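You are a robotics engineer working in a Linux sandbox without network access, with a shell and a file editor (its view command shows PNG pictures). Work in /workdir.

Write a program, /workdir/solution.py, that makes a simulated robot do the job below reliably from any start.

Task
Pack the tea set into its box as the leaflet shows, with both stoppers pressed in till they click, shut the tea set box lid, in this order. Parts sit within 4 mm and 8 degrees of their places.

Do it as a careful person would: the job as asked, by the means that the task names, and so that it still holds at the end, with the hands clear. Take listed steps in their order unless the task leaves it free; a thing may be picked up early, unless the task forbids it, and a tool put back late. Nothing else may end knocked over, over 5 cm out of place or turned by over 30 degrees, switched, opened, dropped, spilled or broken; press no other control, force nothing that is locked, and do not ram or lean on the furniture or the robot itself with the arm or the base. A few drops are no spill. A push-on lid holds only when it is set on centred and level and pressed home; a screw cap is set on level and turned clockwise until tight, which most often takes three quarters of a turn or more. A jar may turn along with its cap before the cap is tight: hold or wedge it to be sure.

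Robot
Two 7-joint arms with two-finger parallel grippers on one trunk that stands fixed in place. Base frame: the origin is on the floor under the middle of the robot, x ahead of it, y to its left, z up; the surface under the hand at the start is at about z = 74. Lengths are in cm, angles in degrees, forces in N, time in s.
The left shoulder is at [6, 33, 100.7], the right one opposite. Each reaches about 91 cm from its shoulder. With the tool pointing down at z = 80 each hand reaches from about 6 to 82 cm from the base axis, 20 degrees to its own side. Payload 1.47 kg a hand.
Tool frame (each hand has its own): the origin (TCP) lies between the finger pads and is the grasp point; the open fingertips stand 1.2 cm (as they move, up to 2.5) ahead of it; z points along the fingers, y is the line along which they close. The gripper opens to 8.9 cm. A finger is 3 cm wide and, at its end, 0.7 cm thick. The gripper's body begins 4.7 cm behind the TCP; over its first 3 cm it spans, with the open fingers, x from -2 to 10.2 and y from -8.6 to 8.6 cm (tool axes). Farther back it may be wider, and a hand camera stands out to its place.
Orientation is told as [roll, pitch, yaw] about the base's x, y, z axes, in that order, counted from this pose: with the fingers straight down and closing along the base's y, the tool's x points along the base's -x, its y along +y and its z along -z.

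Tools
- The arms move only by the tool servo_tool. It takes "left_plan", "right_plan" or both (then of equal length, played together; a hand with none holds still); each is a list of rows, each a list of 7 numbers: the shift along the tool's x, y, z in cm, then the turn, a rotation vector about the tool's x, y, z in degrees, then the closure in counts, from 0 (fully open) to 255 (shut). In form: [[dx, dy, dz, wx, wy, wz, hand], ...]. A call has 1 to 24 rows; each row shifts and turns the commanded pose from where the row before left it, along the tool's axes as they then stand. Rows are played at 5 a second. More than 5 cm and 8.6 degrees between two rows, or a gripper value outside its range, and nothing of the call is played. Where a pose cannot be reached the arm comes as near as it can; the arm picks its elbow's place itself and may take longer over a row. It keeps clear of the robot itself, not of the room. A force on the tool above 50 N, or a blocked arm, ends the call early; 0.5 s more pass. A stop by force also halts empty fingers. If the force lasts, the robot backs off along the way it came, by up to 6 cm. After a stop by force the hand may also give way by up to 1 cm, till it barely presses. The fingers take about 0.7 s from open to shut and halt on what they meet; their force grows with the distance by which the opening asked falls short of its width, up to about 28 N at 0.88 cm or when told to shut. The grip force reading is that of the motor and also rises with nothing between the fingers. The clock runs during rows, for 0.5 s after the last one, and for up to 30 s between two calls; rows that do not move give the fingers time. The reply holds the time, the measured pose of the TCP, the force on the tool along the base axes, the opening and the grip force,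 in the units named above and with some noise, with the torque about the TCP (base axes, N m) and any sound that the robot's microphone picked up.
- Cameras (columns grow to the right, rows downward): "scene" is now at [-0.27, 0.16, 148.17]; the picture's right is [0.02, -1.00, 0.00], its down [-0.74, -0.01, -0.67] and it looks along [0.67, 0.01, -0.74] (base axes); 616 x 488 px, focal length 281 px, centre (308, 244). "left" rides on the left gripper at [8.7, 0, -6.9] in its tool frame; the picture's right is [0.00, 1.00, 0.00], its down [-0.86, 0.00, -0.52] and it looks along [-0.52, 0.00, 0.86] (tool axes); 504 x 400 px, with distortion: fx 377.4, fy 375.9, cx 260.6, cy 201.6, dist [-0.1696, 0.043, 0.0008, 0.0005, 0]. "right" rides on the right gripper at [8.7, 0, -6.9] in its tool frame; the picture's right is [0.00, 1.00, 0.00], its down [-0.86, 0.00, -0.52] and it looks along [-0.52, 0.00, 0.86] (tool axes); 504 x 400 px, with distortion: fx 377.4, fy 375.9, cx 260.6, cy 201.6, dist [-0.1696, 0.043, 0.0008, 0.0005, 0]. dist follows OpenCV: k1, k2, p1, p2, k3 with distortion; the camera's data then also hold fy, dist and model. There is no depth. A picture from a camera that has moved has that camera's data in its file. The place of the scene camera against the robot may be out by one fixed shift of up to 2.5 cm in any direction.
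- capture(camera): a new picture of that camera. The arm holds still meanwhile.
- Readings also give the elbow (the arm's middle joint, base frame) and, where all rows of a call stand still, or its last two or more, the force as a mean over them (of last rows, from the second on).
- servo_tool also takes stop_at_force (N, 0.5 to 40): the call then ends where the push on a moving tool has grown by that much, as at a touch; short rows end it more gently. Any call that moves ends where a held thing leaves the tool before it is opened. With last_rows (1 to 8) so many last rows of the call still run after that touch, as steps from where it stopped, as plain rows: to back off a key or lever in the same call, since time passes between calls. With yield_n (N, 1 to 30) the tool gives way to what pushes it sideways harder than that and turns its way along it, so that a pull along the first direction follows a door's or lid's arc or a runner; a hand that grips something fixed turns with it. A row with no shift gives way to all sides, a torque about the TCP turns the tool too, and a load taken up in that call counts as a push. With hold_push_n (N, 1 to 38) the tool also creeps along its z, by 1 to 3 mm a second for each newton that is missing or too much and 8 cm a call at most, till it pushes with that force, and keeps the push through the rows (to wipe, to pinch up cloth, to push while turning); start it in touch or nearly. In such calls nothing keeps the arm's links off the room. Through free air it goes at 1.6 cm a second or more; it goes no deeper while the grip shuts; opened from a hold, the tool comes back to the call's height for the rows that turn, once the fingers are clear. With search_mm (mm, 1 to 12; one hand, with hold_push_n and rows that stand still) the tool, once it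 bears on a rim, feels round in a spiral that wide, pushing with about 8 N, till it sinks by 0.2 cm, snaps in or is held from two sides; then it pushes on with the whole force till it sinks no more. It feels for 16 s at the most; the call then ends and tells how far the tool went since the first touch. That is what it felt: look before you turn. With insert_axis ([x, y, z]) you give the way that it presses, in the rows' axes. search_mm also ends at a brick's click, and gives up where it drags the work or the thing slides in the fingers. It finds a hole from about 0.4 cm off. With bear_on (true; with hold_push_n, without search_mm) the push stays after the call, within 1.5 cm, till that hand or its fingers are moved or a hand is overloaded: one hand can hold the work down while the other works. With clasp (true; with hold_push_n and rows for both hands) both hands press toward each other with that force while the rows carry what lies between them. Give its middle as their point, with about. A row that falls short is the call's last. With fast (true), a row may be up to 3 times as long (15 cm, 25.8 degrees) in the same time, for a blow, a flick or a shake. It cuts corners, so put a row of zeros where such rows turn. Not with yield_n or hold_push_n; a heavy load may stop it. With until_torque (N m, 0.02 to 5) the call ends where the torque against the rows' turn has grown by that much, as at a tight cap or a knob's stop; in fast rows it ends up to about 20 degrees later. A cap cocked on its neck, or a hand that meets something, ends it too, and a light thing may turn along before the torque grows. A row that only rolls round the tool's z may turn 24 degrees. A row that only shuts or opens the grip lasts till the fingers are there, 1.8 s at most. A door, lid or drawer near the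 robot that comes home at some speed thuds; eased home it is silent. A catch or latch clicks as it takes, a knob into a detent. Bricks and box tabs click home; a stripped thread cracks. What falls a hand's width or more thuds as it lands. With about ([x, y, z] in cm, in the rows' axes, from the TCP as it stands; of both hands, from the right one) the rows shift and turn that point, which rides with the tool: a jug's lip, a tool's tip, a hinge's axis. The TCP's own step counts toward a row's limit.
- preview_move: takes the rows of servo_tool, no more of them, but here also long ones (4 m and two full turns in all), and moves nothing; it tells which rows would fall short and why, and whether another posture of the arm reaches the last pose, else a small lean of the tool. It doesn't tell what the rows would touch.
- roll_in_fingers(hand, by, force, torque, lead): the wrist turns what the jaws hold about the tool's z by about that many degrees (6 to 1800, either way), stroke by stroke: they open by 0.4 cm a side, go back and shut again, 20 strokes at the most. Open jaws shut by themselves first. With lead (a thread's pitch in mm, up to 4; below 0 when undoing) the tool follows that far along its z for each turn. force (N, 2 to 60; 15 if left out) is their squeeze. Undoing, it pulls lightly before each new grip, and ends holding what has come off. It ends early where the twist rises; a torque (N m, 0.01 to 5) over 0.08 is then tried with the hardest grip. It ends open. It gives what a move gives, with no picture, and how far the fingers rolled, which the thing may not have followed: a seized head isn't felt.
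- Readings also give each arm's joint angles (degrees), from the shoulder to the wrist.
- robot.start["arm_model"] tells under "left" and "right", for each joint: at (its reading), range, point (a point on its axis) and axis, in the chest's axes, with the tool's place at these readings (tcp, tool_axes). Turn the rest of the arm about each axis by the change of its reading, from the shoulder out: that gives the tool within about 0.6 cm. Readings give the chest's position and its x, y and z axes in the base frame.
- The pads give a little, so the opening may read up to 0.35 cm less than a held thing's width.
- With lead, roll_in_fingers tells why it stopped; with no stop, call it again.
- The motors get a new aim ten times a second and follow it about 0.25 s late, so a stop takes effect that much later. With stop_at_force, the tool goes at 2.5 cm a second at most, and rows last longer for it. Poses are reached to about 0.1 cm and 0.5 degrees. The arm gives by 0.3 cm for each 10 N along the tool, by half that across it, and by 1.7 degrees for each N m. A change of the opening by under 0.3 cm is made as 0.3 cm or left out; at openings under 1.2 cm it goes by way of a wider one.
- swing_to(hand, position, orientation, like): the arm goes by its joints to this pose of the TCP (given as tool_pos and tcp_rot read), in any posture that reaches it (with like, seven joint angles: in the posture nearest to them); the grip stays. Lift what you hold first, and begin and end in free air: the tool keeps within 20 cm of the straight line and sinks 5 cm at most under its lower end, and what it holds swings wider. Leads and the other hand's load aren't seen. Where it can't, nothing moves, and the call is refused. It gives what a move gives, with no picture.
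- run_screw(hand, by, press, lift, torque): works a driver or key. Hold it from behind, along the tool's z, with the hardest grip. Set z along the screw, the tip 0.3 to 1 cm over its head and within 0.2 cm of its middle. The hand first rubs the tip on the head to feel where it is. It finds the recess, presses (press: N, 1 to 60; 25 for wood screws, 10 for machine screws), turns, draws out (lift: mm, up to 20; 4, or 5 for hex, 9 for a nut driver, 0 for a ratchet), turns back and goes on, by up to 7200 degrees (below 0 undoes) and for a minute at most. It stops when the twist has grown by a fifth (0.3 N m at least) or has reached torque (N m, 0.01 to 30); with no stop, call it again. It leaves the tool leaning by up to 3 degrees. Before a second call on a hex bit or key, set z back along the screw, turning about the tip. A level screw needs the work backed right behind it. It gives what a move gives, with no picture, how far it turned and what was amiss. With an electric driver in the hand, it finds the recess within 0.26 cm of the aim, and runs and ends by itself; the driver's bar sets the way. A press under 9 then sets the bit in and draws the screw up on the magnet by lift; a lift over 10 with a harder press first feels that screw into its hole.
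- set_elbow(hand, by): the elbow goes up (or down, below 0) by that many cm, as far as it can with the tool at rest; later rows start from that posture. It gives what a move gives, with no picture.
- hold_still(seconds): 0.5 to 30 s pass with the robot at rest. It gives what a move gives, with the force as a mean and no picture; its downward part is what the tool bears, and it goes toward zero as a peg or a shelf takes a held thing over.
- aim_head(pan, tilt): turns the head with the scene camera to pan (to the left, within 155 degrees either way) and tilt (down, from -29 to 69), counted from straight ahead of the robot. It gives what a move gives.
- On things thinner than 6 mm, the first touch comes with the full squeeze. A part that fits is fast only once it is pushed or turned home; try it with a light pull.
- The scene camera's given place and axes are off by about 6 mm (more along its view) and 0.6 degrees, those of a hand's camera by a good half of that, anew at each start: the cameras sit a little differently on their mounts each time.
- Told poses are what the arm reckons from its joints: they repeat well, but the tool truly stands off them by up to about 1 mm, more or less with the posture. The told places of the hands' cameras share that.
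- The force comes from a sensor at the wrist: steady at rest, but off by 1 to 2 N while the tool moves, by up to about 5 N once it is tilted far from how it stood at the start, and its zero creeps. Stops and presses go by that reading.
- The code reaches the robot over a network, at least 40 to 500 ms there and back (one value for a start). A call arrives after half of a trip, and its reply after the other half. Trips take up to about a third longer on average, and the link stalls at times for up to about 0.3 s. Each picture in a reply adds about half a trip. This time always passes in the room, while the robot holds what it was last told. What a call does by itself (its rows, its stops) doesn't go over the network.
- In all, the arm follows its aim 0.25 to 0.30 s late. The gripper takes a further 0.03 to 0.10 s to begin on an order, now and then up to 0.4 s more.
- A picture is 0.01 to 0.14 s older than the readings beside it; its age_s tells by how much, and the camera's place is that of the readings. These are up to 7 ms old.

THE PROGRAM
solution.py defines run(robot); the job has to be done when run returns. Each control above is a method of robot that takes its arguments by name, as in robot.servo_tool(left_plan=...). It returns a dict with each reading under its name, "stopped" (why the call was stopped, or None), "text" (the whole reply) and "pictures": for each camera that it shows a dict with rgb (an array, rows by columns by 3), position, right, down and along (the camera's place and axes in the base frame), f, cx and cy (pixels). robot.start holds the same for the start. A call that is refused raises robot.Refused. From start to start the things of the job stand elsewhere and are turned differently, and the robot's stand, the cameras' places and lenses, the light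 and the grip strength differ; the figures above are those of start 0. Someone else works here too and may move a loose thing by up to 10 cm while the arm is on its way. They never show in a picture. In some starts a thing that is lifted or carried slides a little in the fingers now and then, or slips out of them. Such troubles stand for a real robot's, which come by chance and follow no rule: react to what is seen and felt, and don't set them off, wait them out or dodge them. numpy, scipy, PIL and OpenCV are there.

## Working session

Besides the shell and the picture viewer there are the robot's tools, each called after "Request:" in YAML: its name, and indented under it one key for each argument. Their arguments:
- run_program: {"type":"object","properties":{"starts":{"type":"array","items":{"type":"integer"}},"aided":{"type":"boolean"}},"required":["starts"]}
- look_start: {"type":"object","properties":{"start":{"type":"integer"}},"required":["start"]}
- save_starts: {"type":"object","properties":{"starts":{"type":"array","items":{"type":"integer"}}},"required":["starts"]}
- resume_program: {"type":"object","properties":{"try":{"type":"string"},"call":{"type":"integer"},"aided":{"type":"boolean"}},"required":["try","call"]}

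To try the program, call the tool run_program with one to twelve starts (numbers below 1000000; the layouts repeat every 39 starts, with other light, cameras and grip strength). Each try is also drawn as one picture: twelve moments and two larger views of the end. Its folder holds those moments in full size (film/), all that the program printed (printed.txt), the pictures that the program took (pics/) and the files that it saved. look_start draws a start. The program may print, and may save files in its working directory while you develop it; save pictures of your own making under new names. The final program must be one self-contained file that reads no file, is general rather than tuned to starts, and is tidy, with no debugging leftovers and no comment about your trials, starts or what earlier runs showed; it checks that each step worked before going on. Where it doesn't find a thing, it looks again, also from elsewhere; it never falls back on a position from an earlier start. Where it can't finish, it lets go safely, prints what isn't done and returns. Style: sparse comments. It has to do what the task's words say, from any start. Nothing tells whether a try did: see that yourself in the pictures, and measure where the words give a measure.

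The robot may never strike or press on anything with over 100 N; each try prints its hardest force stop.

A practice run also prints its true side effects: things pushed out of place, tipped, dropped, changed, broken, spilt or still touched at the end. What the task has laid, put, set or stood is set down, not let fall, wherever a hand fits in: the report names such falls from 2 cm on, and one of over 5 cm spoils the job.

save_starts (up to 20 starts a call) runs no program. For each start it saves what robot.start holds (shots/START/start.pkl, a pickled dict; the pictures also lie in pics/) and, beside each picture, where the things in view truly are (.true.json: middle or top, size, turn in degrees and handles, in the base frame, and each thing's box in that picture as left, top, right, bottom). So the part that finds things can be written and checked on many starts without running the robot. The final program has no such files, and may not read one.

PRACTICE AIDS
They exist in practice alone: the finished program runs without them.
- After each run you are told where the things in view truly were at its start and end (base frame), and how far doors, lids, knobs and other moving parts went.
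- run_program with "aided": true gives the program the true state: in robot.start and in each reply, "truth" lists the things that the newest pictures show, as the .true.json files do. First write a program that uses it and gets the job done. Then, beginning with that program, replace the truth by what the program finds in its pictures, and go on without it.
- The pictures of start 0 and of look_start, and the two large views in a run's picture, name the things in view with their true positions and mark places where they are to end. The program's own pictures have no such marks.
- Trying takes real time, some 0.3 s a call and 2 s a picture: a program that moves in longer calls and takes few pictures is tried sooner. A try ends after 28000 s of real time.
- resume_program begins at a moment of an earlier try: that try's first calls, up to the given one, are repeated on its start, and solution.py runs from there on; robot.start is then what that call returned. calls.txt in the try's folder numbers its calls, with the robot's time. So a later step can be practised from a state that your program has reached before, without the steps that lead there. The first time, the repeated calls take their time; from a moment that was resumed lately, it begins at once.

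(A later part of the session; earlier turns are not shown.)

Request:
run_program:
  starts: [248,261,265,266,267,268,269,270,271,272,280,281]
  aided: true

```text
start 248: the program ran to its end; ended at 930 s after 504 calls; force stops 0; side effects: none; picture: runs/073_start248/film.png
truly, at the start (base frame, cm): tea set box middle [60.0, 14.0, 75.8], turned -90.0 degrees; celadon pot middle [81.3, 32.4, 76.4], turned -18.0 degrees; celadon pot lid middle [64.6, 38.9, 75.4], turned -103.0 degrees; celadon pitcher middle [58.3, -30.5, 76.6], turned 64.0 degrees; celadon strainer middle [79.5, -26.0, 75.2], turned -6.0 degrees; small caddy middle [73.4, 49.0, 76.5], turned -104.0 degrees; small caddy middle [47.0, -27.7, 76.5], turned -89.0 degrees; celadon cup middle [47.6, 39.6, 75.5], turned -77.0 degrees; celadon cup middle [54.5, 49.8, 75.5], turned 134.0 degrees; celadon cup middle [44.1, 23.9, 75.5], turned -5.0 degrees; celadon cup middle [44.3, -4.2, 75.5], turned 11.0 degrees; celadon cup middle [56.1, -20.0, 75.5], turned 73.0 degrees; celadon cup middle [43.2, 7.4, 75.5], turned 14.0 degrees; clay tea pet middle [56.3, 39.5, 75.4], turned -159.0 degrees; clay lid rest middle [62.3, -9.6, 75.3], turned 176.0 degrees; bamboo scoop middle [80.0, -9.2, 74.7], turned -92.0 degrees
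truly, at the end (base frame, cm): tea set box middle [60.0, 13.9, 75.8], turned -90.0 degrees; celadon pot middle [66.0, 17.4, 77.2], turned -90.0 degrees; celadon pot lid middle [66.1, 16.7, 80.0], turned -88.0 degrees; celadon pitcher middle [66.0, 7.8, 77.4], turned -89.0 degrees; celadon strainer middle [66.1, 7.8, 80.2], turned 9.0 degrees; small caddy middle [66.1, 27.7, 77.3], turned -134.0 degrees; small caddy middle [65.9, 0.2, 77.3], turned -89.0 degrees; celadon cup middle [52.9, 22.7, 77.4], turned -106.0 degrees; celadon cup middle [52.9, 16.8, 77.4], turned 135.0 degrees; celadon cup middle [53.0, 5.1, 77.4], turned 41.0 degrees; celadon cup middle [53.0, 10.9, 77.4], turned 15.0 degrees; bamboo scoop middle [58.7, 13.4, 77.5], turned 90.0 degrees; caddy stopper middle [66.1, 27.7, 80.1], turned 39.0 degrees; caddy stopper middle [65.9, 0.2, 80.1], turned 7.0 degrees; tea set box lid middle [60.0, 13.9, 81.1], turned to -0.0 degrees (shut 0.0, open 108.0); cup box middle [50.5, -44.5, 76.2], turned -87.0 degrees
truly, parts that move: tea set box lid turns from 0 (shut) to 108 (open) degrees: -0 at the start, -0 to -0 on the way, -0 at the end
[504] The tea set is packed and the lid is shut.
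calls 504 pics 80 cpu 70

start 261: the program ran to its end; ended at 1379 s after 806 calls; force stops 0; side effects: none; picture: runs/073_start261/film.png
truly, at the start (base frame, cm): tea set box middle [43.8, 7.7, 75.8], turned -86.0 degrees; celadon pot middle [52.7, 45.9, 76.4], turned -97.0 degrees; celadon pot lid middle [37.1, 37.1, 75.4], turned -90.0 degrees; celadon strainer middle [60.9, -24.3, 75.2], turned 178.0 degrees; small caddy middle [43.8, 38.5, 76.5], turned 178.0 degrees; small caddy middle [51.2, -25.5, 76.5], turned -152.0 degrees; celadon cup middle [42.5, 47.6, 75.5], turned 67.0 degrees; celadon cup middle [27.6, 34.0, 75.5], turned -33.0 degrees; celadon cup middle [23.2, 4.2, 75.5], turned -115.0 degrees; celadon cup middle [28.4, -35.4, 75.5], turned -35.0 degrees; celadon cup middle [23.1, -12.0, 75.5], turned -171.0 degrees; clay tea pet middle [24.7, 49.0, 75.4], turned 146.0 degrees; clay lid rest middle [42.3, -19.6, 75.3], turned -112.0 degrees; bamboo scoop middle [50.4, -38.9, 74.7], turned -121.0 degrees; caddy stopper middle [33.0, -17.1, 75.1], turned 103.0 degrees; tea set box lid middle [61.7, 8.9, 87.3], turned to 108.0 degrees (shut 0.0, open 108.0)
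truly, at the end (base frame, cm): tea set box middle [43.9, 7.6, 75.8], turned -86.0 degrees; celadon pot middle [49.6, 11.7, 77.2], turned -85.0 degrees; celadon pot lid middle [49.8, 10.8, 80.0], turned -87.0 degrees; celadon pitcher middle [50.4, 1.9, 77.4], turned -84.0 degrees; celadon strainer middle [50.5, 1.8, 80.2], turned -178.0 degrees; small caddy middle [49.0, 21.7, 77.3], turned -163.0 degrees; small caddy middle [50.8, -5.8, 77.3], turned -149.0 degrees; celadon cup middle [36.7, 10.1, 77.4], turned 70.0 degrees; celadon cup middle [37.1, 4.4, 77.4], turned 50.0 degrees; celadon cup middle [37.4, -1.5, 77.4], turned -15.0 degrees; celadon cup middle [35.9, 21.8, 77.4], turned -111.0 degrees; celadon cup middle [37.8, -7.4, 77.4], turned -47.0 degrees; celadon cup middle [36.4, 15.9, 77.4], turned -147.0 degrees; clay tea pet middle [42.4, 19.5, 77.6], turned 94.0 degrees; clay lid rest middle [43.8, -4.3, 77.5], turned -109.0 degrees; bamboo scoop middle [42.6, 7.1, 77.5], turned -86.0 degrees
truly, parts that move: tea set box lid turns from 0 (shut) to 108 (open) degrees: 108 at the start, 108 to 108 on the way, 108 at the end
[446] Setback: lifting the black stopper was stopped: stopped in row 5 (left hand): the held thing left the tool; the commanded pose is now the measured one
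[470] Setback: the fingers missed the black stopper
[600] Setback: the black stopper cannot be reached
[600] Setback: the black stopper cannot be reached
[600] Setback: the black stopper cannot be reached
[600] Setback: the black stopper cannot be reached
[600] Setback: the black stopper cannot be reached
[805] Setback: the black stopper cannot be reached
[805] Setback: the black stopper cannot be reached
[805] Setback: the black stopper cannot be reached
aborted
calls 806 pics 144 cpu 164

start 265: the program ran to its end; ended at 902 s after 492 calls; force stops 0; side effects: none; picture: runs/073_start265/film.png
truly, at the start (base frame, cm): tea set box middle [60.9, 14.5, 75.8], turned -6.0 degrees; celadon pot middle [66.2, 48.4, 76.4], turned 133.0 degrees; celadon pitcher middle [33.8, -5.6, 76.6], turned 0.0 degrees; celadon strainer middle [54.8, -15.0, 75.2], turned -15.0 degrees; small caddy middle [40.5, 37.5, 76.5], turned 166.0 degrees; small caddy middle [51.8, -26.4, 76.5], turned -74.0 degrees; celadon cup middle [33.8, 12.1, 75.5], turned 24.0 degrees; celadon cup middle [34.5, 22.6, 75.5], turned 100.0 degrees; celadon cup middle [30.7, 38.6, 75.5], turned 154.0 degrees; celadon cup middle [41.8, -33.6, 75.5], turned 101.0 degrees; celadon cup middle [37.9, -18.8, 75.5], turned -5.0 degrees; celadon cup middle [44.8, -9.5, 75.5], turned -20.0 degrees; clay tea pet middle [51.7, 48.7, 75.4], turned 80.0 degrees; clay lid rest middle [34.0, -30.0, 75.3], turned -113.0 degrees; bamboo scoop middle [66.9, -10.8, 74.7], turned -102.0 degrees; caddy stopper middle [64.9, -26.8, 75.1], turned -134.0 degrees
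truly, at the end (base frame, cm): tea set box middle [60.1, 27.7, 75.8], turned 2.0 degrees; celadon pot middle [56.3, 33.5, 77.2], turned 3.0 degrees; tea set box lid middle [60.1, 27.6, 81.1], turned to -0.0 degrees (shut 0.0, open 108.0); cup box middle [40.5, -44.5, 76.2], turned -87.0 degrees; brown carton left bottom flap middle [40.8, -63.0, 74.8], turned to 0.0 degrees (shut 90.0, open 0.0); tea brick middle [50.0, -44.5, 75.3], turned -87.0 degrees; brown carton front bottom flap middle [40.4, -66.0, 74.2], turned to 0.0 degrees (shut 90.0, open 0.0)
truly, parts that move: tea set box lid turns from 0 (shut) to 108 (open) degrees: 108 at the start, -0 to 108 on the way, -0 at the end; brown carton left bottom flap turns from 90 (shut) to 0 (open) degrees: 0 at the start, 0 to 0 on the way, 0 at the end; brown carton front bottom flap turns from 90 (shut) to 0 (open) degrees: 0 at the start, 0 to 0 on the way, 0 at the end
[492] The tea set is packed and the lid is shut.
calls 492 pics 84 cpu 67

start 266: the program ran to its end; ended at 684 s after 434 calls; force stops 0; side effects: none; picture: runs/073_start266/film.png
truly, at the start (base frame, cm): tea set box middle [55.0, 9.0, 75.8], turned -90.0 degrees; celadon pot middle [61.9, 41.3, 76.4], turned -69.0 degrees; celadon pitcher middle [73.8, -10.8, 76.6], turned 75.0 degrees; celadon strainer middle [73.3, -23.1, 75.2], turned 70.0 degrees; small caddy middle [38.9, 48.1, 76.5], turned -34.0 degrees; small caddy middle [42.5, -15.0, 76.5], turned -31.0 degrees; celadon cup middle [79.6, 39.1, 75.5], turned -129.0 degrees; celadon cup middle [52.1, 42.6, 75.5], turned 103.0 degrees; celadon cup middle [37.8, 22.1, 75.5], turned -37.0 degrees; celadon cup middle [35.9, -33.5, 75.5],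 turned 115.0 degrees; celadon cup middle [63.5, -17.3, 75.5], turned -167.0 degrees; celadon cup middle [56.8, -31.8, 75.5], turned 41.0 degrees; clay tea pet middle [40.2, 38.3, 75.4], turned 72.0 degrees; clay lid rest middle [45.7, -31.5, 75.3], turned -91.0 degrees; bamboo scoop middle [69.3, -31.0, 74.7], turned 9.0 degrees; caddy stopper middle [50.0, 35.5, 75.1], turned -98.0 degrees
truly, at the end (base frame, cm): tea set box middle [55.1, 9.0, 75.8], turned -90.0 degrees; celadon pot middle [61.0, 12.6, 77.2], turned -91.0 degrees; celadon pot lid middle [61.1, 12.0, 80.0], turned -90.0 degrees; celadon pitcher middle [41.4, -30.7, 76.7], turned -22.0 degrees; celadon strainer middle [73.3, -23.1, 75.2], turned 70.0 degrees; small caddy middle [61.2, 22.8, 77.3], turned -34.0 degrees; small caddy middle [61.0, -4.6, 77.3], turned -32.0 degrees; celadon cup middle [79.6, 39.1, 75.5], turned -129.0 degrees; celadon cup middle [52.1, 42.6, 75.5], turned 103.0 degrees; celadon cup middle [37.8, 22.1, 75.5], turned -37.0 degrees; celadon cup middle [42.0, -20.9, 75.5], turned 92.0 degrees; celadon cup middle [63.5, -17.3, 75.5], turned -167.0 degrees; celadon cup middle [56.8, -31.8, 75.5], turned 41.0 degrees; clay tea pet middle [40.2, 38.3, 75.4], turned 72.0 degrees; clay lid rest middle [45.7, -31.5, 75.3], turned -90.0 degrees; bamboo scoop middle [69.3, -31.0, 74.7], turned 9.0 degrees
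[165] Setback: the pitcher is not where it was seen
[196] Setback: the right hand did not arrive: stopped (right hand): the held thing left the tool; the commanded pose is now the measured one
[241] Setback: the pitcher cannot be reached
[241] Setback: the pitcher cannot be reached
[241] Setback: the pitcher cannot be reached
[241] Setback: the pitcher cannot be reached
[432] Setback: the lid rest cannot be reached
[432] Setback: the lid rest cannot be reached
[432] Setback: the lid rest cannot be reached
[432] Setback: the lid rest cannot be reached
aborted
calls 433 pics 80 cpu 97

start 267: the program ran to its end; ended at 1129 s after 608 calls; force stops 0; side effects: none; picture: runs/073_start267/film.png
truly, at the start (base frame, cm): tea set box middle [63.2, -2.1, 75.8], turned -95.0 degrees; celadon pot middle [79.6, 27.5, 76.4], turned -106.0 degrees; celadon pot lid middle [55.4, 21.9, 75.4], turned 14.0 degrees; celadon pitcher middle [47.5, -40.0, 76.6], turned -131.0 degrees; small caddy middle [70.1, 32.3, 76.5], turned -7.0 degrees; small caddy middle [64.8, -34.2, 76.5], turned 126.0 degrees; celadon cup middle [44.9, 27.7, 75.5], turned -71.0 degrees; celadon cup middle [56.2, 32.6, 75.5], turned -46.0 degrees; celadon cup middle [41.5, 15.4, 75.5], turned -148.0 degrees; celadon cup middle [62.9, -43.3, 75.5], turned 22.0 degrees; celadon cup middle [44.7, -21.9, 75.5], turned -15.0 degrees; celadon cup middle [52.0, -49.4, 75.5], turned 154.0 degrees; clay tea pet middle [62.9, 24.6, 75.4], turned 120.0 degrees; clay lid rest middle [64.9, -55.1, 75.3], turned 86.0 degrees; bamboo scoop middle [75.1, -50.8, 74.7], turned -143.0 degrees; caddy stopper middle [45.5, -5.1, 75.1], turned 151.0 degrees
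truly, at the end (base frame, cm): tea set box middle [63.3, -2.1, 75.8], turned -95.0 degrees; celadon pot middle [69.6, 0.8, 77.2], turned -96.0 degrees; celadon pot lid middle [69.5, 0.2, 80.0], turned -94.0 degrees; small caddy middle [70.4, 10.9, 77.3], turned -41.0 degrees; celadon cup middle [56.5, 1.4, 77.4], turned -76.0 degrees; celadon cup middle [57.0, 7.2, 77.4], turned -81.0 degrees; celadon cup middle [57.6, 13.2, 77.4], turned -153.0 degrees; clay tea pet middle [63.6, 9.8, 77.6], turned 83.0 degrees; bamboo scoop middle [62.0, -2.6, 77.5], turned -95.0 degrees; caddy stopper middle [70.4, 10.9, 80.1], turned 130.0 degrees; tea set box lid middle [63.2, -2.1, 81.1], turned to -0.0 degrees (shut 0.0, open 108.0)
truly, parts that move: tea set box lid turns from 0 (shut) to 108 (open) degrees: -0 at the start, -0 to -0 on the way, -0 at the end
[608] The tea set is packed and the lid is shut.
calls 608 pics 107 cpu 63

start 268: the program ran to its end; ended at 1058 s after 607 calls; force stops 0; side effects: none; picture: runs/073_start268/film.png
truly, at the start (base frame, cm): tea set box middle [50.7, 14.1, 75.8], turned -90.0 degrees; celadon pot middle [67.1, 47.3, 76.4], turned 100.0 degrees; celadon pot lid middle [54.3, 38.7, 75.4], turned -106.0 degrees; celadon pitcher middle [62.6, -31.4, 76.6], turned -29.0 degrees; celadon strainer middle [37.9, -32.3, 75.2], turned -98.0 degrees; small caddy middle [38.3, 52.5, 76.5], turned -161.0 degrees; small caddy middle [70.9, -14.3, 76.5], turned -86.0 degrees; celadon cup middle [45.2, 38.4, 75.5], turned -162.0 degrees; celadon cup middle [33.8, 10.9, 75.5], turned -57.0 degrees; celadon cup middle [42.7, -10.4, 75.5], turned -146.0 degrees; celadon cup middle [59.2, -20.0, 75.5],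 turned 52.0 degrees; celadon cup middle [33.6, 1.8, 75.5], turned -166.0 degrees; clay tea pet middle [53.0, 54.4, 75.4], turned -99.0 degrees; clay lid rest middle [34.9, -23.7, 75.3], turned -150.0 degrees; bamboo scoop middle [48.3, -32.6, 74.7], turned -75.0 degrees; caddy stopper middle [61.6, -11.5, 75.1], turned 10.0 degrees
truly, at the end (base frame, cm): tea set box middle [50.8, 14.1, 75.8], turned -90.0 degrees; celadon pot middle [56.8, 17.5, 77.2], turned -91.0 degrees; celadon pot lid middle [56.8, 17.0, 80.0], turned -89.0 degrees; celadon pitcher middle [56.8, 8.0, 77.4], turned -90.0 degrees; celadon strainer middle [56.8, 8.0, 80.2], turned -97.0 degrees; small caddy middle [56.9, 27.7, 77.3], turned -165.0 degrees; small caddy middle [56.9, 0.4, 77.3], turned -57.0 degrees; celadon cup middle [43.8, 22.8, 77.4], turned -88.0 degrees; celadon cup middle [43.8, 5.3, 77.4], turned -57.0 degrees; celadon cup middle [43.7, 11.2, 77.4], turned 77.0 degrees; celadon cup middle [43.7, 17.0, 77.4], turned -151.0 degrees; clay tea pet middle [50.0, 26.0, 77.6], turned -90.0 degrees; bamboo scoop middle [49.5, 13.6, 77.5], turned -90.0 degrees; caddy stopper middle [56.9, 27.7, 80.1], turned -111.0 degrees; caddy stopper middle [56.9, 0.4, 80.1], turned 10.0 degrees; tea set box lid middle [50.7, 14.1, 81.1], turned to -0.0 degrees (shut 0.0, open 108.0)
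truly, parts that move: tea set box lid turns from 0 (shut) to 108 (open) degrees: -0 at the start, -0 to -0 on the way, -0 at the end
[607] The tea set is packed and the lid is shut.
calls 607 pics 107 cpu 72

start 269: the program ran to its end; ended at 710 s after 474 calls; force stops 0; side effects: none; picture: runs/073_start269/film.png
truly, at the start (base frame, cm): tea set box middle [50.3, 13.2, 75.8], turned -92.0 degrees; celadon pot middle [75.9, 31.3, 76.4], turned -138.0 degrees; celadon pot lid middle [50.4, 48.6, 75.4], turned 1.0 degrees; celadon pitcher middle [61.7, -11.2, 76.6], turned -80.0 degrees; celadon strainer middle [61.3, -22.5, 75.2], turned 84.0 degrees; small caddy middle [64.7, 42.9, 76.5], turned 125.0 degrees; small caddy middle [51.1, -21.7, 76.5], turned -19.0 degrees; celadon cup middle [33.6, 18.6, 75.5], turned 14.0 degrees; celadon cup middle [45.0, 38.8, 75.5], turned -134.0 degrees; celadon cup middle [33.1, 35.9, 75.5], turned -71.0 degrees; celadon cup middle [58.7, -34.1, 75.5], turned -125.0 degrees; celadon cup middle [46.4, -32.2, 75.5], turned -22.0 degrees; celadon cup middle [35.3, -16.3, 75.5], turned 48.0 degrees; clay tea pet middle [43.4, 46.4, 75.4], turned -8.0 degrees; clay lid rest middle [44.4, -16.5, 75.3], turned -179.0 degrees; bamboo scoop middle [71.4, -10.3, 74.7], turned -100.0 degrees
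truly, at the end (base frame, cm): tea set box middle [50.4, 13.2, 75.8], turned -92.0 degrees; celadon pot middle [56.5, 16.6, 77.2], turned -92.0 degrees; celadon pot lid middle [56.4, 16.0, 80.0], turned -93.0 degrees; celadon pitcher middle [56.1, 6.9, 77.4], turned -92.0 degrees; celadon strainer middle [56.0, 7.0, 80.2], turned 127.0 degrees; small caddy middle [56.8, 26.7, 77.3], turned 124.0 degrees; small caddy middle [55.8, -0.9, 77.3], turned -21.0 degrees; celadon cup middle [43.2, 10.6, 77.4], turned 12.0 degrees; celadon cup middle [43.6, 22.3, 77.4], turned 0.0 degrees; celadon cup middle [42.8, 4.8, 77.4], turned -10.0 degrees; celadon cup middle [43.4, 16.3, 77.4], turned 60.0 degrees; bamboo scoop middle [49.1, 12.6, 77.5], turned -92.0 degrees; caddy stopper middle [56.8, 26.7, 80.1], turned 54.0 degrees; caddy stopper middle [55.8, -0.9, 80.1], turned 59.0 degrees; tea set box lid middle [50.3, 13.2, 81.1], turned to -0.0 degrees (shut 0.0, open 108.0); cup box middle [40.5, -44.5, 76.2], turned -87.0 degrees
truly, parts that move: tea set box lid turns from 0 (shut) to 108 (open) degrees: -0 at the start, -0 to -0 on the way, -0 at the end
[474] The tea set is packed and the lid is shut.
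calls 474 pics 83 cpu 63

start 270: the program ran to its end; ended at 689 s after 452 calls; force stops 0; side effects: none; picture: runs/073_start270/film.png
truly, at the start (base frame, cm): tea set box middle [60.0, 14.0, 75.8], turned -90.0 degrees; celadon pot middle [66.9, 42.0, 76.4], turned -113.0 degrees; celadon pot lid middle [84.8, 33.4, 75.4], turned -131.0 degrees; celadon pitcher middle [70.0, -32.2, 76.6], turned 79.0 degrees; celadon strainer middle [73.1, -10.9, 75.2], turned 176.0 degrees; small caddy middle [61.8, 53.7, 76.5], turned -74.0 degrees; small caddy middle [65.9, -19.8, 76.5], turned 108.0 degrees; celadon cup middle [50.5, 52.4, 75.5], turned 96.0 degrees; celadon cup middle [40.9, 27.1, 75.5], turned -136.0 degrees; celadon cup middle [55.3, 42.0, 75.5], turned -93.0 degrees; celadon cup middle [54.8, -33.9, 75.5], turned -74.0 degrees; celadon cup middle [43.6, -31.5, 75.5], turned 135.0 degrees; celadon cup middle [41.0, 9.6, 75.5], turned 128.0 degrees; clay tea pet middle [44.1, 50.9, 75.4], turned -3.0 degrees; clay lid rest middle [57.9, -26.3, 75.3], turned -80.0 degrees; bamboo scoop middle [51.6, -14.9, 74.7], turned -118.0 degrees
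truly, at the end (base frame, cm): tea set box middle [60.0, 14.0, 75.8], turned -90.0 degrees; celadon pot middle [66.1, 17.5, 77.2], turned -90.0 degrees; celadon pot lid middle [66.1, 16.9, 80.0], turned -89.0 degrees; celadon pitcher middle [66.0, 7.9, 77.4], turned -92.0 degrees; celadon strainer middle [66.1, 7.9, 80.2], turned -165.0 degrees; small caddy middle [66.1, 27.6, 77.3], turned -90.0 degrees; small caddy middle [66.1, 0.3, 77.3], turned 137.0 degrees; celadon cup middle [52.9, 11.1, 77.4], turned 97.0 degrees; celadon cup middle [53.0, 16.9, 77.4], turned -121.0 degrees; celadon cup middle [53.2, 5.2, 77.4], turned -75.0 degrees; celadon cup middle [53.0, 22.8, 77.4], turned -157.0 degrees; bamboo scoop middle [58.8, 13.5, 77.5], turned -90.0 degrees; caddy stopper middle [66.1, 27.6, 80.1], turned 116.0 degrees; caddy stopper middle [66.1, 0.3, 80.1], turned -19.0 degrees; tea set box lid middle [60.0, 14.0, 81.1], turned to -0.0 degrees (shut 0.0, open 108.0); cup box middle [50.5, -44.5, 76.2], turned -87.0 degrees
truly, parts that move: tea set box lid turns from 0 (shut) to 108 (open) degrees: -0 at the start, -0 to -0 on the way, -0 at the end
[83] Setback: the black caddy is not where it was seen
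[195] Setback: lifting the strainer was stopped: stopped in row 5 (right hand): the held thing left the tool; the commanded pose is now the measured one
[452] The tea set is packed and the lid is shut.
calls 452 pics 82 cpu 46

start 271: the program ran to its end; ended at 842 s after 440 calls; force stops 0; side effects: none; picture: runs/073_start271/film.png
truly, at the start (base frame, cm): tea set box middle [69.0, 10.2, 75.8], turned -93.0 degrees; celadon pot middle [76.5, 44.8, 76.4], turned -95.0 degrees; celadon pot lid middle [81.1, 34.1, 75.4], turned 84.0 degrees; celadon pitcher middle [51.1, -13.9, 76.6], turned 126.0 degrees; celadon strainer middle [62.2, -25.7, 75.2], turned -81.0 degrees; small caddy middle [67.3, 46.5, 76.5], turned 90.0 degrees; small caddy middle [74.2, -33.5, 76.5], turned -18.0 degrees; celadon cup middle [51.2, 14.4, 75.5], turned -64.0 degrees; celadon cup middle [64.3, 37.8, 75.5], turned -131.0 degrees; celadon cup middle [53.6, 34.5, 75.5], turned -59.0 degrees; celadon cup middle [52.4, -25.7, 75.5], turned 17.0 degrees; celadon cup middle [85.1, -34.9, 75.5], turned 52.0 degrees; celadon cup middle [62.6, -15.2, 75.5], turned 10.0 degrees; clay tea pet middle [60.3, 47.3, 75.4], turned 67.0 degrees; clay lid rest middle [49.5, 2.7, 75.3], turned -144.0 degrees; bamboo scoop middle [75.2, -17.7, 74.7], turned -159.0 degrees
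truly, at the end (base frame, cm): tea set box middle [69.0, 10.3, 75.8], turned -93.0 degrees; celadon pot middle [75.2, 13.5, 77.2], turned -93.0 degrees; celadon pot lid middle [75.1, 12.9, 80.0], turned -94.0 degrees; celadon pitcher middle [74.7, 3.8, 77.4], turned -91.0 degrees; celadon strainer middle [74.7, 3.9, 80.2], turned -84.0 degrees; small caddy middle [75.8, 23.7, 77.3], turned 72.0 degrees; small caddy middle [74.4, -3.7, 77.3], turned -20.0 degrees; celadon cup middle [62.4, 19.5, 77.4], turned -52.0 degrees; celadon cup middle [62.1, 13.5, 77.4], turned -113.0 degrees; celadon cup middle [61.8, 7.6, 77.4], turned 89.0 degrees; celadon cup middle [61.1, -4.1, 77.4], turned 95.0 degrees; celadon cup middle [61.5, 1.8, 77.4], turned 8.0 degrees; bamboo scoop middle [67.7, 9.8, 77.5], turned -93.0 degrees; caddy stopper middle [75.8, 23.7, 80.1], turned -62.0 degrees; caddy stopper middle [74.4, -3.7, 80.1], turned -115.0 degrees; tea set box lid middle [69.0, 10.3, 81.1], turned to -0.0 degrees (shut 0.0, open 108.0)
truly, parts that move: tea set box lid turns from 0 (shut) to 108 (open) degrees: -0 at the start, -0 to -0 on the way, -0 at the end
[440] The tea set is packed and the lid is shut.
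calls 440 pics 75 cpu 41

start 272: the program ran to its end; ended at 780 s after 519 calls; force stops 0; side effects: none; picture: runs/073_start272/film.png
truly, at the start (base frame, cm): tea set box middle [58.8, -8.5, 75.8], turned -89.0 degrees; celadon pot middle [68.4, 30.4, 76.4], turned -36.0 degrees; celadon pot lid middle [75.2, 12.1, 75.4], turned 118.0 degrees; celadon pitcher middle [42.5, -43.4, 76.6], turned -142.0 degrees; celadon strainer middle [73.4, -43.5, 75.2], turned 7.0 degrees; small caddy middle [57.7, 29.8, 76.5], turned 93.0 degrees; small caddy middle [50.3, -34.2, 76.5], turned 87.0 degrees; celadon cup middle [51.6, 15.8, 75.5], turned 14.0 degrees; celadon cup middle [72.2, 19.4, 75.5], turned 168.0 degrees; celadon cup middle [39.7, -0.1, 75.5], turned -66.0 degrees; celadon cup middle [60.7, -37.0, 75.5], turned 134.0 degrees; celadon cup middle [40.1, -12.8, 75.5], turned 60.0 degrees; celadon cup middle [66.9, -53.6, 75.5], turned 102.0 degrees; clay tea pet middle [41.4, 31.7, 75.4], turned 90.0 degrees; clay lid rest middle [57.1, -50.0, 75.3], turned -107.0 degrees; bamboo scoop middle [74.2, -31.7, 74.7], turned -93.0 degrees
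truly, at the end (base frame, cm): tea set box middle [58.9, -8.5, 75.8], turned -89.0 degrees; celadon pitcher middle [65.0, -14.4, 77.4], turned -86.0 degrees; small caddy middle [65.3, -22.0, 77.3], turned 88.0 degrees; celadon cup middle [52.2, -23.4, 77.4], turned 138.0 degrees; celadon cup middle [51.9, -11.5, 77.4], turned 136.0 degrees; celadon cup middle [52.0, -17.4, 77.4], turned 129.0 degrees; clay lid rest middle [58.3, -20.6, 77.5], turned -105.0 degrees; bamboo scoop middle [57.6, -9.0, 77.5], turned -89.0 degrees; caddy stopper middle [65.3, -22.0, 80.1], turned -142.0 degrees; tea set box lid middle [58.8, -8.5, 81.1], turned to -0.0 degrees (shut 0.0, open 108.0); cup box middle [45.5, -64.5, 76.2], turned -87.0 degrees
truly, parts that move: tea set box lid turns from 0 (shut) to 108 (open) degrees: -0 at the start, -0 to -0 on the way, -0 at the end
[211] Setback: no grip for the pot lid
[519] The tea set is packed and the lid is shut.
calls 519 pics 85 cpu 67

start 280: the program ran to its end; ended at 797 s after 495 calls; force stops 0; side effects: none; picture: runs/073_start280/film.png
truly, at the start (base frame, cm): tea set box middle [59.7, 6.2, 75.8], turned 91.0 degrees; celadon pot middle [69.4, 42.3, 76.4], turned -11.0 degrees; celadon pot lid middle [75.6, 30.9, 75.4], turned 167.0 degrees; celadon pitcher middle [35.6, -24.4, 76.6], turned 148.0 degrees; celadon strainer middle [59.2, -37.9, 75.2], turned -33.0 degrees; small caddy middle [49.3, 34.6, 76.5], turned 104.0 degrees; small caddy middle [43.4, -15.3, 76.5], turned -174.0 degrees; celadon cup middle [40.4, 6.0, 75.5], turned -168.0 degrees; celadon cup middle [58.5, 33.1, 75.5], turned -167.0 degrees; celadon cup middle [41.1, 25.4, 75.5], turned 102.0 degrees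; celadon cup middle [52.4, -27.2, 75.5], turned 15.0 degrees; celadon cup middle [39.9, -35.3, 75.5], turned -172.0 degrees; celadon cup middle [33.9, -6.1, 75.5], turned -100.0 degrees; clay tea pet middle [45.4, 43.6, 75.4], turned -136.0 degrees; clay lid rest middle [33.0, -37.8, 75.3], turned 139.0 degrees; bamboo scoop middle [66.3, -18.3, 74.7], turned 171.0 degrees
truly, at the end (base frame, cm): tea set box middle [59.6, 6.1, 75.8], turned 91.0 degrees; celadon pot middle [53.9, 2.3, 77.2], turned 93.0 degrees; celadon pot lid middle [53.8, 3.0, 80.0], turned 93.0 degrees; celadon pitcher middle [53.5, 12.0, 77.4], turned 89.0 degrees; celadon strainer middle [53.6, 12.0, 80.2], turned 2.0 degrees; small caddy middle [54.1, -7.9, 77.3], turned 106.0 degrees; small caddy middle [53.4, 19.6, 77.3], turned -141.0 degrees; clay tea pet middle [60.7, -5.9, 77.6], turned -179.0 degrees; clay lid rest middle [60.4, 18.0, 77.5], turned 141.0 degrees; bamboo scoop middle [60.9, 6.6, 77.5], turned -88.0 degrees; caddy stopper middle [54.1, -7.9, 80.1], turned 55.0 degrees; caddy stopper middle [53.4, 19.6, 80.1], turned 138.0 degrees; tea set box lid middle [59.7, 6.1, 81.1], turned to -0.0 degrees (shut 0.0, open 108.0); cup box middle [40.5, -49.5, 76.2], turned -87.0 degrees; tea brick middle [50.0, -49.5, 75.3], turned -87.0 degrees; brown carton left bottom flap middle [40.8, -68.0, 74.8], turned to 0.0 degrees (shut 90.0, open 0.0)
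truly, parts that move: tea set box lid turns from 0 (shut) to 108 (open) degrees: -0 at the start, -0 to -0 on the way, -0 at the end; brown carton left bottom flap turns from 90 (shut) to 0 (open) degrees: 0 at the start, 0 to 0 on the way, 0 at the end
[272] Setback: lifting the tea pet was stopped: stopped in row 6 (left hand): the held thing left the tool; the commanded pose is now the measured one
[495] The tea set is packed and the lid is shut.
calls 495 pics 85 cpu 43

start 281: the program ran to its end; ended at 903 s after 537 calls; force stops 0; side effects: none; picture: runs/073_start281/film.png
truly, at the start (base frame, cm): tea set box middle [61.1, -1.0, 75.8], turned 6.0 degrees; celadon pot middle [56.9, 33.2, 76.4], turned -99.0 degrees; celadon pot lid middle [64.9, 19.0, 75.4], turned 172.0 degrees; celadon pitcher middle [63.9, -21.7, 76.6], turned 15.0 degrees; celadon strainer middle [34.8, -33.0, 75.2], turned 40.0 degrees; small caddy middle [47.4, 31.5, 76.5], turned -106.0 degrees; small caddy middle [32.4, -21.9, 76.5], turned 118.0 degrees; celadon cup middle [41.0, 19.7, 75.5], turned 104.0 degrees; celadon cup middle [37.5, 33.1, 75.5], turned 85.0 degrees; celadon cup middle [30.0, 16.5, 75.5], turned 128.0 degrees; celadon cup middle [43.9, -23.3, 75.5], turned 97.0 degrees; celadon cup middle [44.8, -34.2, 75.5], turned 16.0 degrees; celadon cup middle [35.6, -13.0, 75.5], turned 104.0 degrees; clay tea pet middle [30.6, 31.1, 75.4], turned -88.0 degrees; clay lid rest middle [55.3, -32.8, 75.3], turned -55.0 degrees; bamboo scoop middle [62.9, -43.2, 74.7], turned -73.0 degrees
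truly, at the end (base frame, cm): tea set box middle [61.2, -0.9, 75.8], turned 6.0 degrees; celadon cup middle [76.6, -6.3, 77.4], turned -78.0 degrees; tea set box lid middle [61.2, -1.0, 81.1], turned to -0.0 degrees (shut 0.0, open 108.0); cup box middle [35.5, -59.5, 76.2], turned -87.0 degrees; tea brick middle [45.0, -59.5, 75.3], turned -87.0 degrees
truly, parts that move: tea set box lid turns from 0 (shut) to 108 (open) degrees: -0 at the start, -0 to -0 on the way, -0 at the end
[129] Setback: the pitcher is not where it was seen
[537] The tea set is packed and the lid is shut.
calls 537 pics 86 cpu 60
```

```bash
cd /workdir/dev; python3 sumrun.py 073; ./py fin.py 073; cat > w5.py <<'E'
from pics import *
import sys
last=None
for i,p in enumerate(pics(sys.argv[1])):
    t=[t for t in p['truth'] if t['name']=='tea set box']
    if t:
        c=np.r_[t[0]['centre'][:2],t[0]['yaw']]
        if last is None or norm((c-last)*[1,1,.3])>0.35: print(i,p['n'],p['who'][-50:],c,p['box'][:2,3].round(1));last=c
E
./py w5.py 073_start265
```

```text
248(14) 504 calls: 
261(27) 805 calls: 446 LEFT TOOL | 446! Setback: lifting the black stopper was stopped: stopped in row 5 (l | 446 LEFT TOOL | 470! fingers missed the black stopper | 600! black stopper cannot be reached | 600! black stopper cannot be reached | 600! black stopper cannot be reached | 600! black stopper cannot be reached | 600! black stopper cannot be reached | 805! black stopper cannot be reached | 805! black stopper cannot be reached | 805! black stopper cannot be reached
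265(31) 492 calls: 490 thud
266(32) 432 calls: 165! pitcher is not where it was seen | 196 LEFT TOOL | 196! right hand did not arrive: stopped (right hand): the h | 196 LEFT TOOL | 241! pitcher cannot be reached | 241! pitcher cannot be reached | 241! pitcher cannot be reached | 241! pitcher cannot be reached | 432! lid rest cannot be reached | 432! lid rest cannot be reached | 432! lid rest cannot be reached | 432! lid rest cannot be reached
267(33) 608 calls: 
268(34) 607 calls: 226 sit pot True [0.35, 0.0, 0.01] y-1 t0
269(35) 474 calls: 
270(36) 452 calls: 83! black caddy is not where it was seen | 98 rim black caddy | 195 LEFT TOOL | 195! Setback: lifting the strainer was stopped: stopped in row 5 (right  | 195 LEFT TOOL | 409 sit cup True [0.01, 0.28, 0.12] y0 t4
271(37) 440 calls: 
272(38) 519 calls: 211! Setback: no grip for the pot lid
280(7) 495 calls: 272 LEFT TOOL | 272! Setback: lifting the tea pet was stopped: stopped in row 6 (left ha | 272 LEFT TOOL
281(8) 537 calls: 129! pitcher is not where it was seen | 366 rim tea pet
073_start248 80 unseen [] worst 0.24 
073_start261 144 unseen ['black stopper'] worst 0.24 
073_start265 84 unseen [] worst 1.22 pitcher@83 [-0.96  0.76 -0.02] y9 t0 | pot@83 [-0.62 -0.62  0.02] y9 t0 | strainer@83 [-0.85  0.67 -0.02] y0 t0 | pot lid@83 [-0.87 -0.57  0.06] y11 t0 | scoop@83 [ 0.14 -0.04  0.03] y8 t0
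073_start266 80 unseen ['pitcher', 'white stopper', 'strainer', 'lid rest', 'scoop', 'tea pet', 'cup', 'cup', 'cup', 'cup', 'cup', 'cup'] worst 0.19 
073_start267 107 unseen [] worst 0.28 
073_start268 107 unseen [] worst 0.37 pot@106 [0.37 0.01 0.02] y-1 t0
073_start269 83 unseen [] worst 0.21 
073_start270 82 unseen [] worst 0.29 
073_start271 75 unseen [] worst 0.24 
073_start272 85 unseen [] worst 0.16 
073_start280 85 unseen ['white stopper'] worst 0.24 
073_start281 86 unseen [] worst 0.25 
0 2 ['<genexpr>', 'attempt', 'prepare', 'look'] [60.9 14.5 -6. ] [0. 0.]
83 492 ['attempt', 'bring_lid_to', 'check_box', 'look_from_head'] [60.1 27.7  2. ] [60.9 14.3]
```

View /workdir/runs/073_start265/film.png

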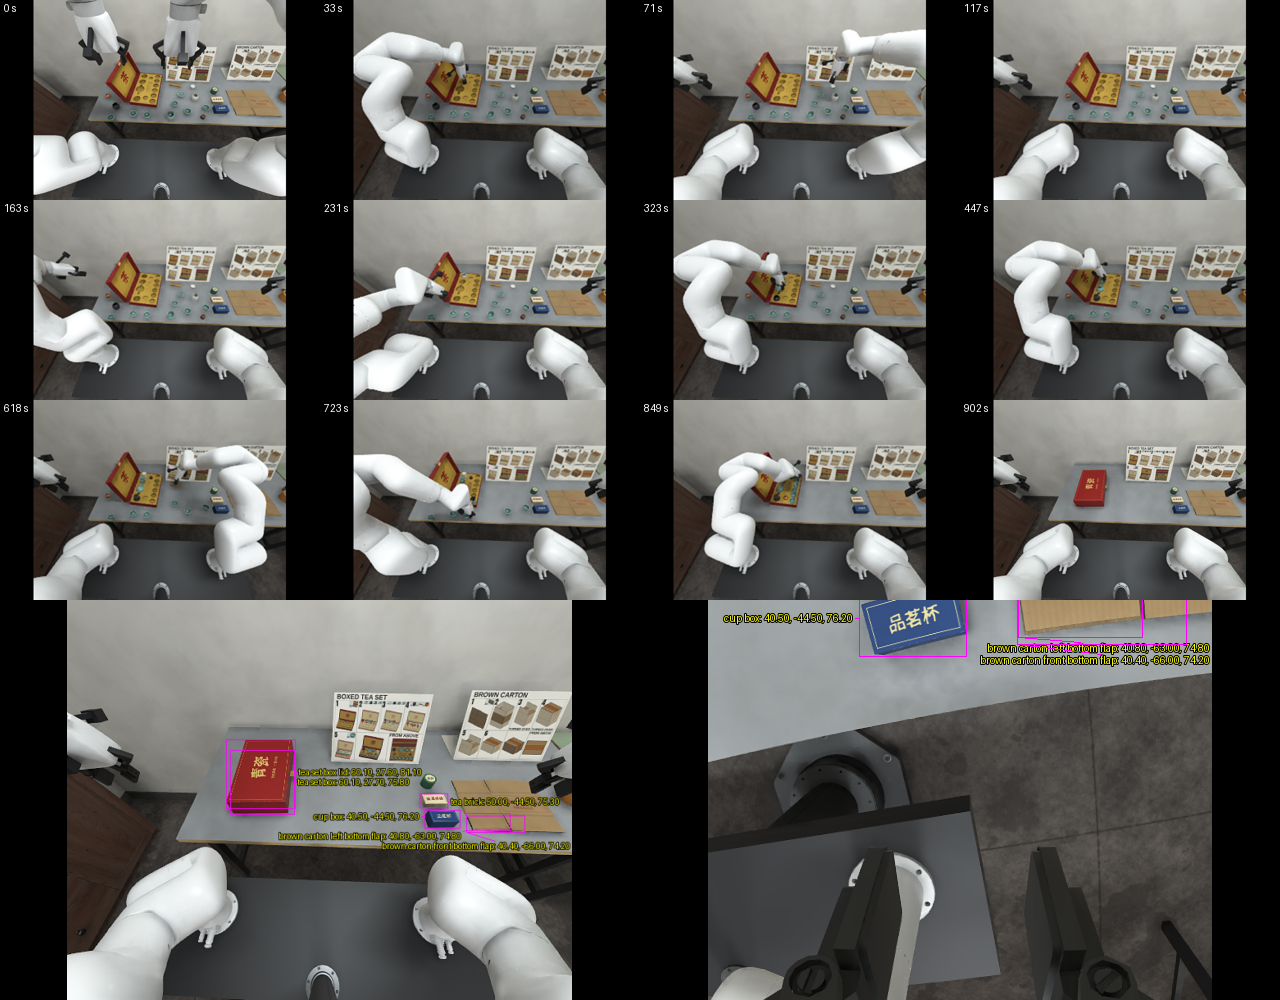

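```bash
cd /workdir/dev; tail -26 ../runs/073_start265/trace.txt | cut -c1-260 | sed 's/  */ /g'; sed -n '/    def solids/,/    def on_table/p;/    def gaps/,/^$/p' ../src/e_world.py
```

```text
469 862 l lower_lid>take_lid>align>line 3 [ 62.65 31.72 104.42] [ 0. -4.1 84.2] F [ 0.2 -0.3 0.4] o 4.83 0.0 J [ 2 18 1 82 -4 80 -92] M [ 0.03 0.01 -0.01] 
470 864 l bring_lid_to>lower_lid>take_lid>line 7 [ 62.69 31.94 101.88] [ 0. -4.1 84.2] F [0. 0.1 0.6] o 4.83 0.0 J [ 2 18 1 86 -4 76 -92] M [-0.03 0. -0.01] 
471 866 l bring_lid_to>lower_lid>take_lid>grip 1 [ 62.72 31.89 101.93] [-0.1 -4.1 84.2] F [1.1 0.5 0.8] o 3.19 16.4 J [ 2 18 1 86 -4 76 -92] M [0. 0.17 0.02] 
472 868 l bring_lid_to>lower_lid>take_lid>grip 1 [ 62.72 31.91 101.92] [ 0. -4.1 84.2] F [1.7 0.3 0.7] o 3.19 27.9 J [ 2 18 1 86 -4 76 -92] M [0. 0.28 0. ] 
473 869 l bring_lid_to>lower_lid>swing_lid>lead_lid 3 [ 62.39 28.89 102.74] [-0.1 -4.2 84.2] F [ 1.4 -0.1 -0.9] o 3.19 27.8 J [ 4 17 2 85 -5 78 -89] M [ 0.06 -0.26 0.01] 
474 871 l bring_lid_to>lower_lid>swing_lid>lead_lid 3 [ 62.07 25.76 103.12] [ 0. -4.2 84.3] F [-1.4 0.6 0.8] o 3.19 27.2 J [ 7 18 3 84 -5 79 -85] M [0.08 0.16 0.06] 
475 872 l bring_lid_to>lower_lid>swing_lid>lead_lid 3 [ 61.73 22.63 103.08] [-0.1 -4.2 84.3] F [0.4 0.1 0.1] o 3.19 27.2 J [ 9 18 4 83 -6 79 -82] M [ 0.02 -0.05 0.08] 
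476 874 l bring_lid_to>lower_lid>swing_lid>lead_lid 3 [ 61.43 19.53 102.61] [-0.1 -4. 84.2] F [-0.4 -0.2 1. ] o 3.19 27.2 J [ 11 19 5 83 -6 79 -79] M [-0.04 -0.18 0. ] 
477 875 l bring_lid_to>lower_lid>swing_lid>lead_lid 3 [ 61.1 16.52 101.74] [-0.1 -4.1 84.2] F [ 0.3 -0.2 -0.7] o 3.19 26.9 J [ 13 20 6 82 -6 78 -75] M [ 0.03 -0.05 -0.02] 
478 877 l bring_lid_to>lower_lid>swing_lid>lead_lid 3 [ 60.81 13.67 100.44] [-0.1 -4.1 84.2] F [ 1.7 0.1 -0.2] o 3.19 27.8 J [ 15 22 7 82 -7 77 -72] M [0.08 0.25 0.06] 
479 878 l bring_lid_to>lower_lid>swing_lid>lead_lid 3 [60.54 10.95 98.75] [-0.1 -4.1 84.3] F [-0.8 0.7 -1. ] o 3.19 27.3 J [ 18 24 8 82 -7 76 -69] M [-0.05 -0.25 0. ] 
480 880 l bring_lid_to>lower_lid>swing_lid>lead_lid 3 [60.28 8.54 96.75] [ 0. -4.1 84.3] F [-0.1 1.1 -1.8] o 3.19 26.7 J [ 19 26 8 82 -8 74 -66] M [-0.02 -0.09 0.07] 
481 882 l bring_lid_to>lower_lid>swing_lid>lead_lid 3 [60.07 6.46 94.46] [-0.1 -4.1 84.2] F [ 2.3 0.3 -0.4] o 3.19 27.3 J [ 21 28 9 82 -8 71 -64] M [0.11 0.36 0.03] 
482 883 l bring_lid_to>lower_lid>swing_lid>lead_lid 3 [59.89 4.65 91.89] [ 0. -3.9 84.2] F [-0.3 1.2 -0.2] o 3.19 27.2 J [ 22 31 9 83 -9 68 -62] M [ 0.07 0.31 -0.02] 
483 884 l bring_lid_to>lower_lid>swing_lid>lead_lid 3 [59.74 3.25 89.05] [-0.1 -4. 84.3] F [-1.8 0.2 0. ] o 3.19 27.4 J [ 23 34 9 83 -10 65 -60] M [0.14 0.01 0.05] 
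484 886 l bring_lid_to>lower_lid>swing_lid>lead_lid 3 [59.63 2.23 86.12] [-0.2 -3.9 84.2] F [ 1.2 1. -0.2] o 3.19 27.6 J [ 24 36 9 84 -10 62 -59] M [ 0.12 0.11 -0.08] 
485 888 l bring_lid_to>lower_lid>swing_lid>lead_lid 3 [59.6 1.59 83.09] [-0.1 -4.1 84.2] F [-0.7 1.7 -0.1] o 3.19 27.5 J [ 25 39 9 85 -11 59 -58] M [ 0.21 -0.01 -0.06] 
486 889 l bring_lid_to>lower_lid>swing_lid>lead_lid 2 [59.55 1.46 81.6 ] [-0.2 -4. 84.2] F [ 2.9 -0.3 -0.2] o 3.19 27.7 J [ 25 40 9 85 -11 57 -58] M [ 0.17 0.09 -0.02] 
487 893 l attempt>bring_lid_to>lower_lid>swing_lid 17 [59.55 1.39 80.25] [-0.1 -3.9 84.2] F [ 0.6 -0.8 0.2] o 3.19 28.4 J [ 25 41 9 86 -11 56 -58] M [ 0.06 -0.08 0.06] stopped in row 14 (left hand): the force on the tool changed by as much as was asked
488 894 l lower_lid>swing_lid>let_lid_go>grip 1 [59.55 1.39 80.24] [ 0. -3.9 84.2] F [ 0. -0.4 0.4] o 4.86 0.1 J [ 25 42 9 85 -11 56 -58] M [ 0.05 0. -0.02] 
489 896 l lower_lid>swing_lid>let_lid_go>line 6 [59.54 1.18 84.22] [ 0. -3.9 84.2] F [ 0.2 -0.5 0.4] o 4.86 0.0 J [ 25 38 10 84 -11 60 -58] M [ 0.08 0.01 -0.02] 
490 898 l park>go>swing_along>swing 0 [ 52.9 35.93 105.74] [ -0.1 3.2 138.1] F [ 0. -0.3 0.3] o 4.86 0.0 J [ 0 -4 -5 107 2 75 -47] M [ 0.05 -0.01 -0.02] heard: thud 
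491 901 l park>go>swing_along>swing 0 [ 28.09 48. 111.99] [ 0.2 10. -169.9] F [ 0.2 -0.4 0.4] o 4.86 0.0 J [-37 -48 -1 132 4 86 -27] M [ 0.04 0.02 -0.01] 
492 PIC 83 scene attempt>bring_lid_to>check_box>look_from_head
 ## check_box (0, array([59.99, 27.72]), 2.685053722360354)
!! The tea set is packed and the lid is shut.
    def solids(self):
        return box_solids(self.box, self.angle) + self.standing

    def foam(self):
        return cuboid(self.box, (-HALF_X, HALF_X), (-HALF_Y, HALF_Y), (0, FOAM))

    def on_table(self, points, margin=0.0):
    def gaps(self, centres, radii, others, ignore=None):
        """For each set of balls, its least distance from anything in the room."""
        rim = [cuboid(self.box, x, y, (0, RIM)) for x, y in (
            ((-HALF_X, HALF_X), (-HALF_Y, 0.4 - HALF_Y)), ((-HALF_X, 0.4 - HALF_X), (-HALF_Y, HALF_Y)),
            ((HALF_X - 0.4, HALF_X), (-HALF_Y, HALF_Y)))]
        gap = np.full(centres.shape[:-1], np.inf)
        for planes in self.solids()[1:] + self.room + rim + [self.foam()]:
            d = np.maximum(centres @ planes[:, :3].T - planes[:, 3], 0)
            gap = np.minimum(gap, np.einsum('...i,...i', d, d))
        gap = np.sqrt(gap)
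        low = centres[..., 2] - radii < TABLE + 15
        points = centres[low]
        index = np.clip((points[:, :2] - self.CORNER).round().astype(int), 0, np.subtract(self.SHAPE, 1))
        near = np.hypot(self.clutter[tuple(index.T)], np.maximum(points[:, 2] - TABLE - 4.6, 0))
        for part in self.parts:
            for top, r in part.columns() if part is not ignore else ():
                d = points - top
                near = np.minimum(near, np.hypot(np.maximum(np.hypot(d[:, 0], d[:, 1]) - r, 0), np.maximum(d[:, 2], 0)))
        gap[low] = np.minimum(gap[low], near)
        lower, upper = centres.min((0, 1)), centres.max((0, 1))
        for ball in others[norm(others[:, :3] - np.clip(others[:, :3], lower, upper)) < others[:, 3] + 10]:
            d = centres - ball[:3]
            gap = np.minimum(gap, np.sqrt(np.einsum('...i,...i', d, d)) - ball[3])
        return (gap - radii).min(-1)
```

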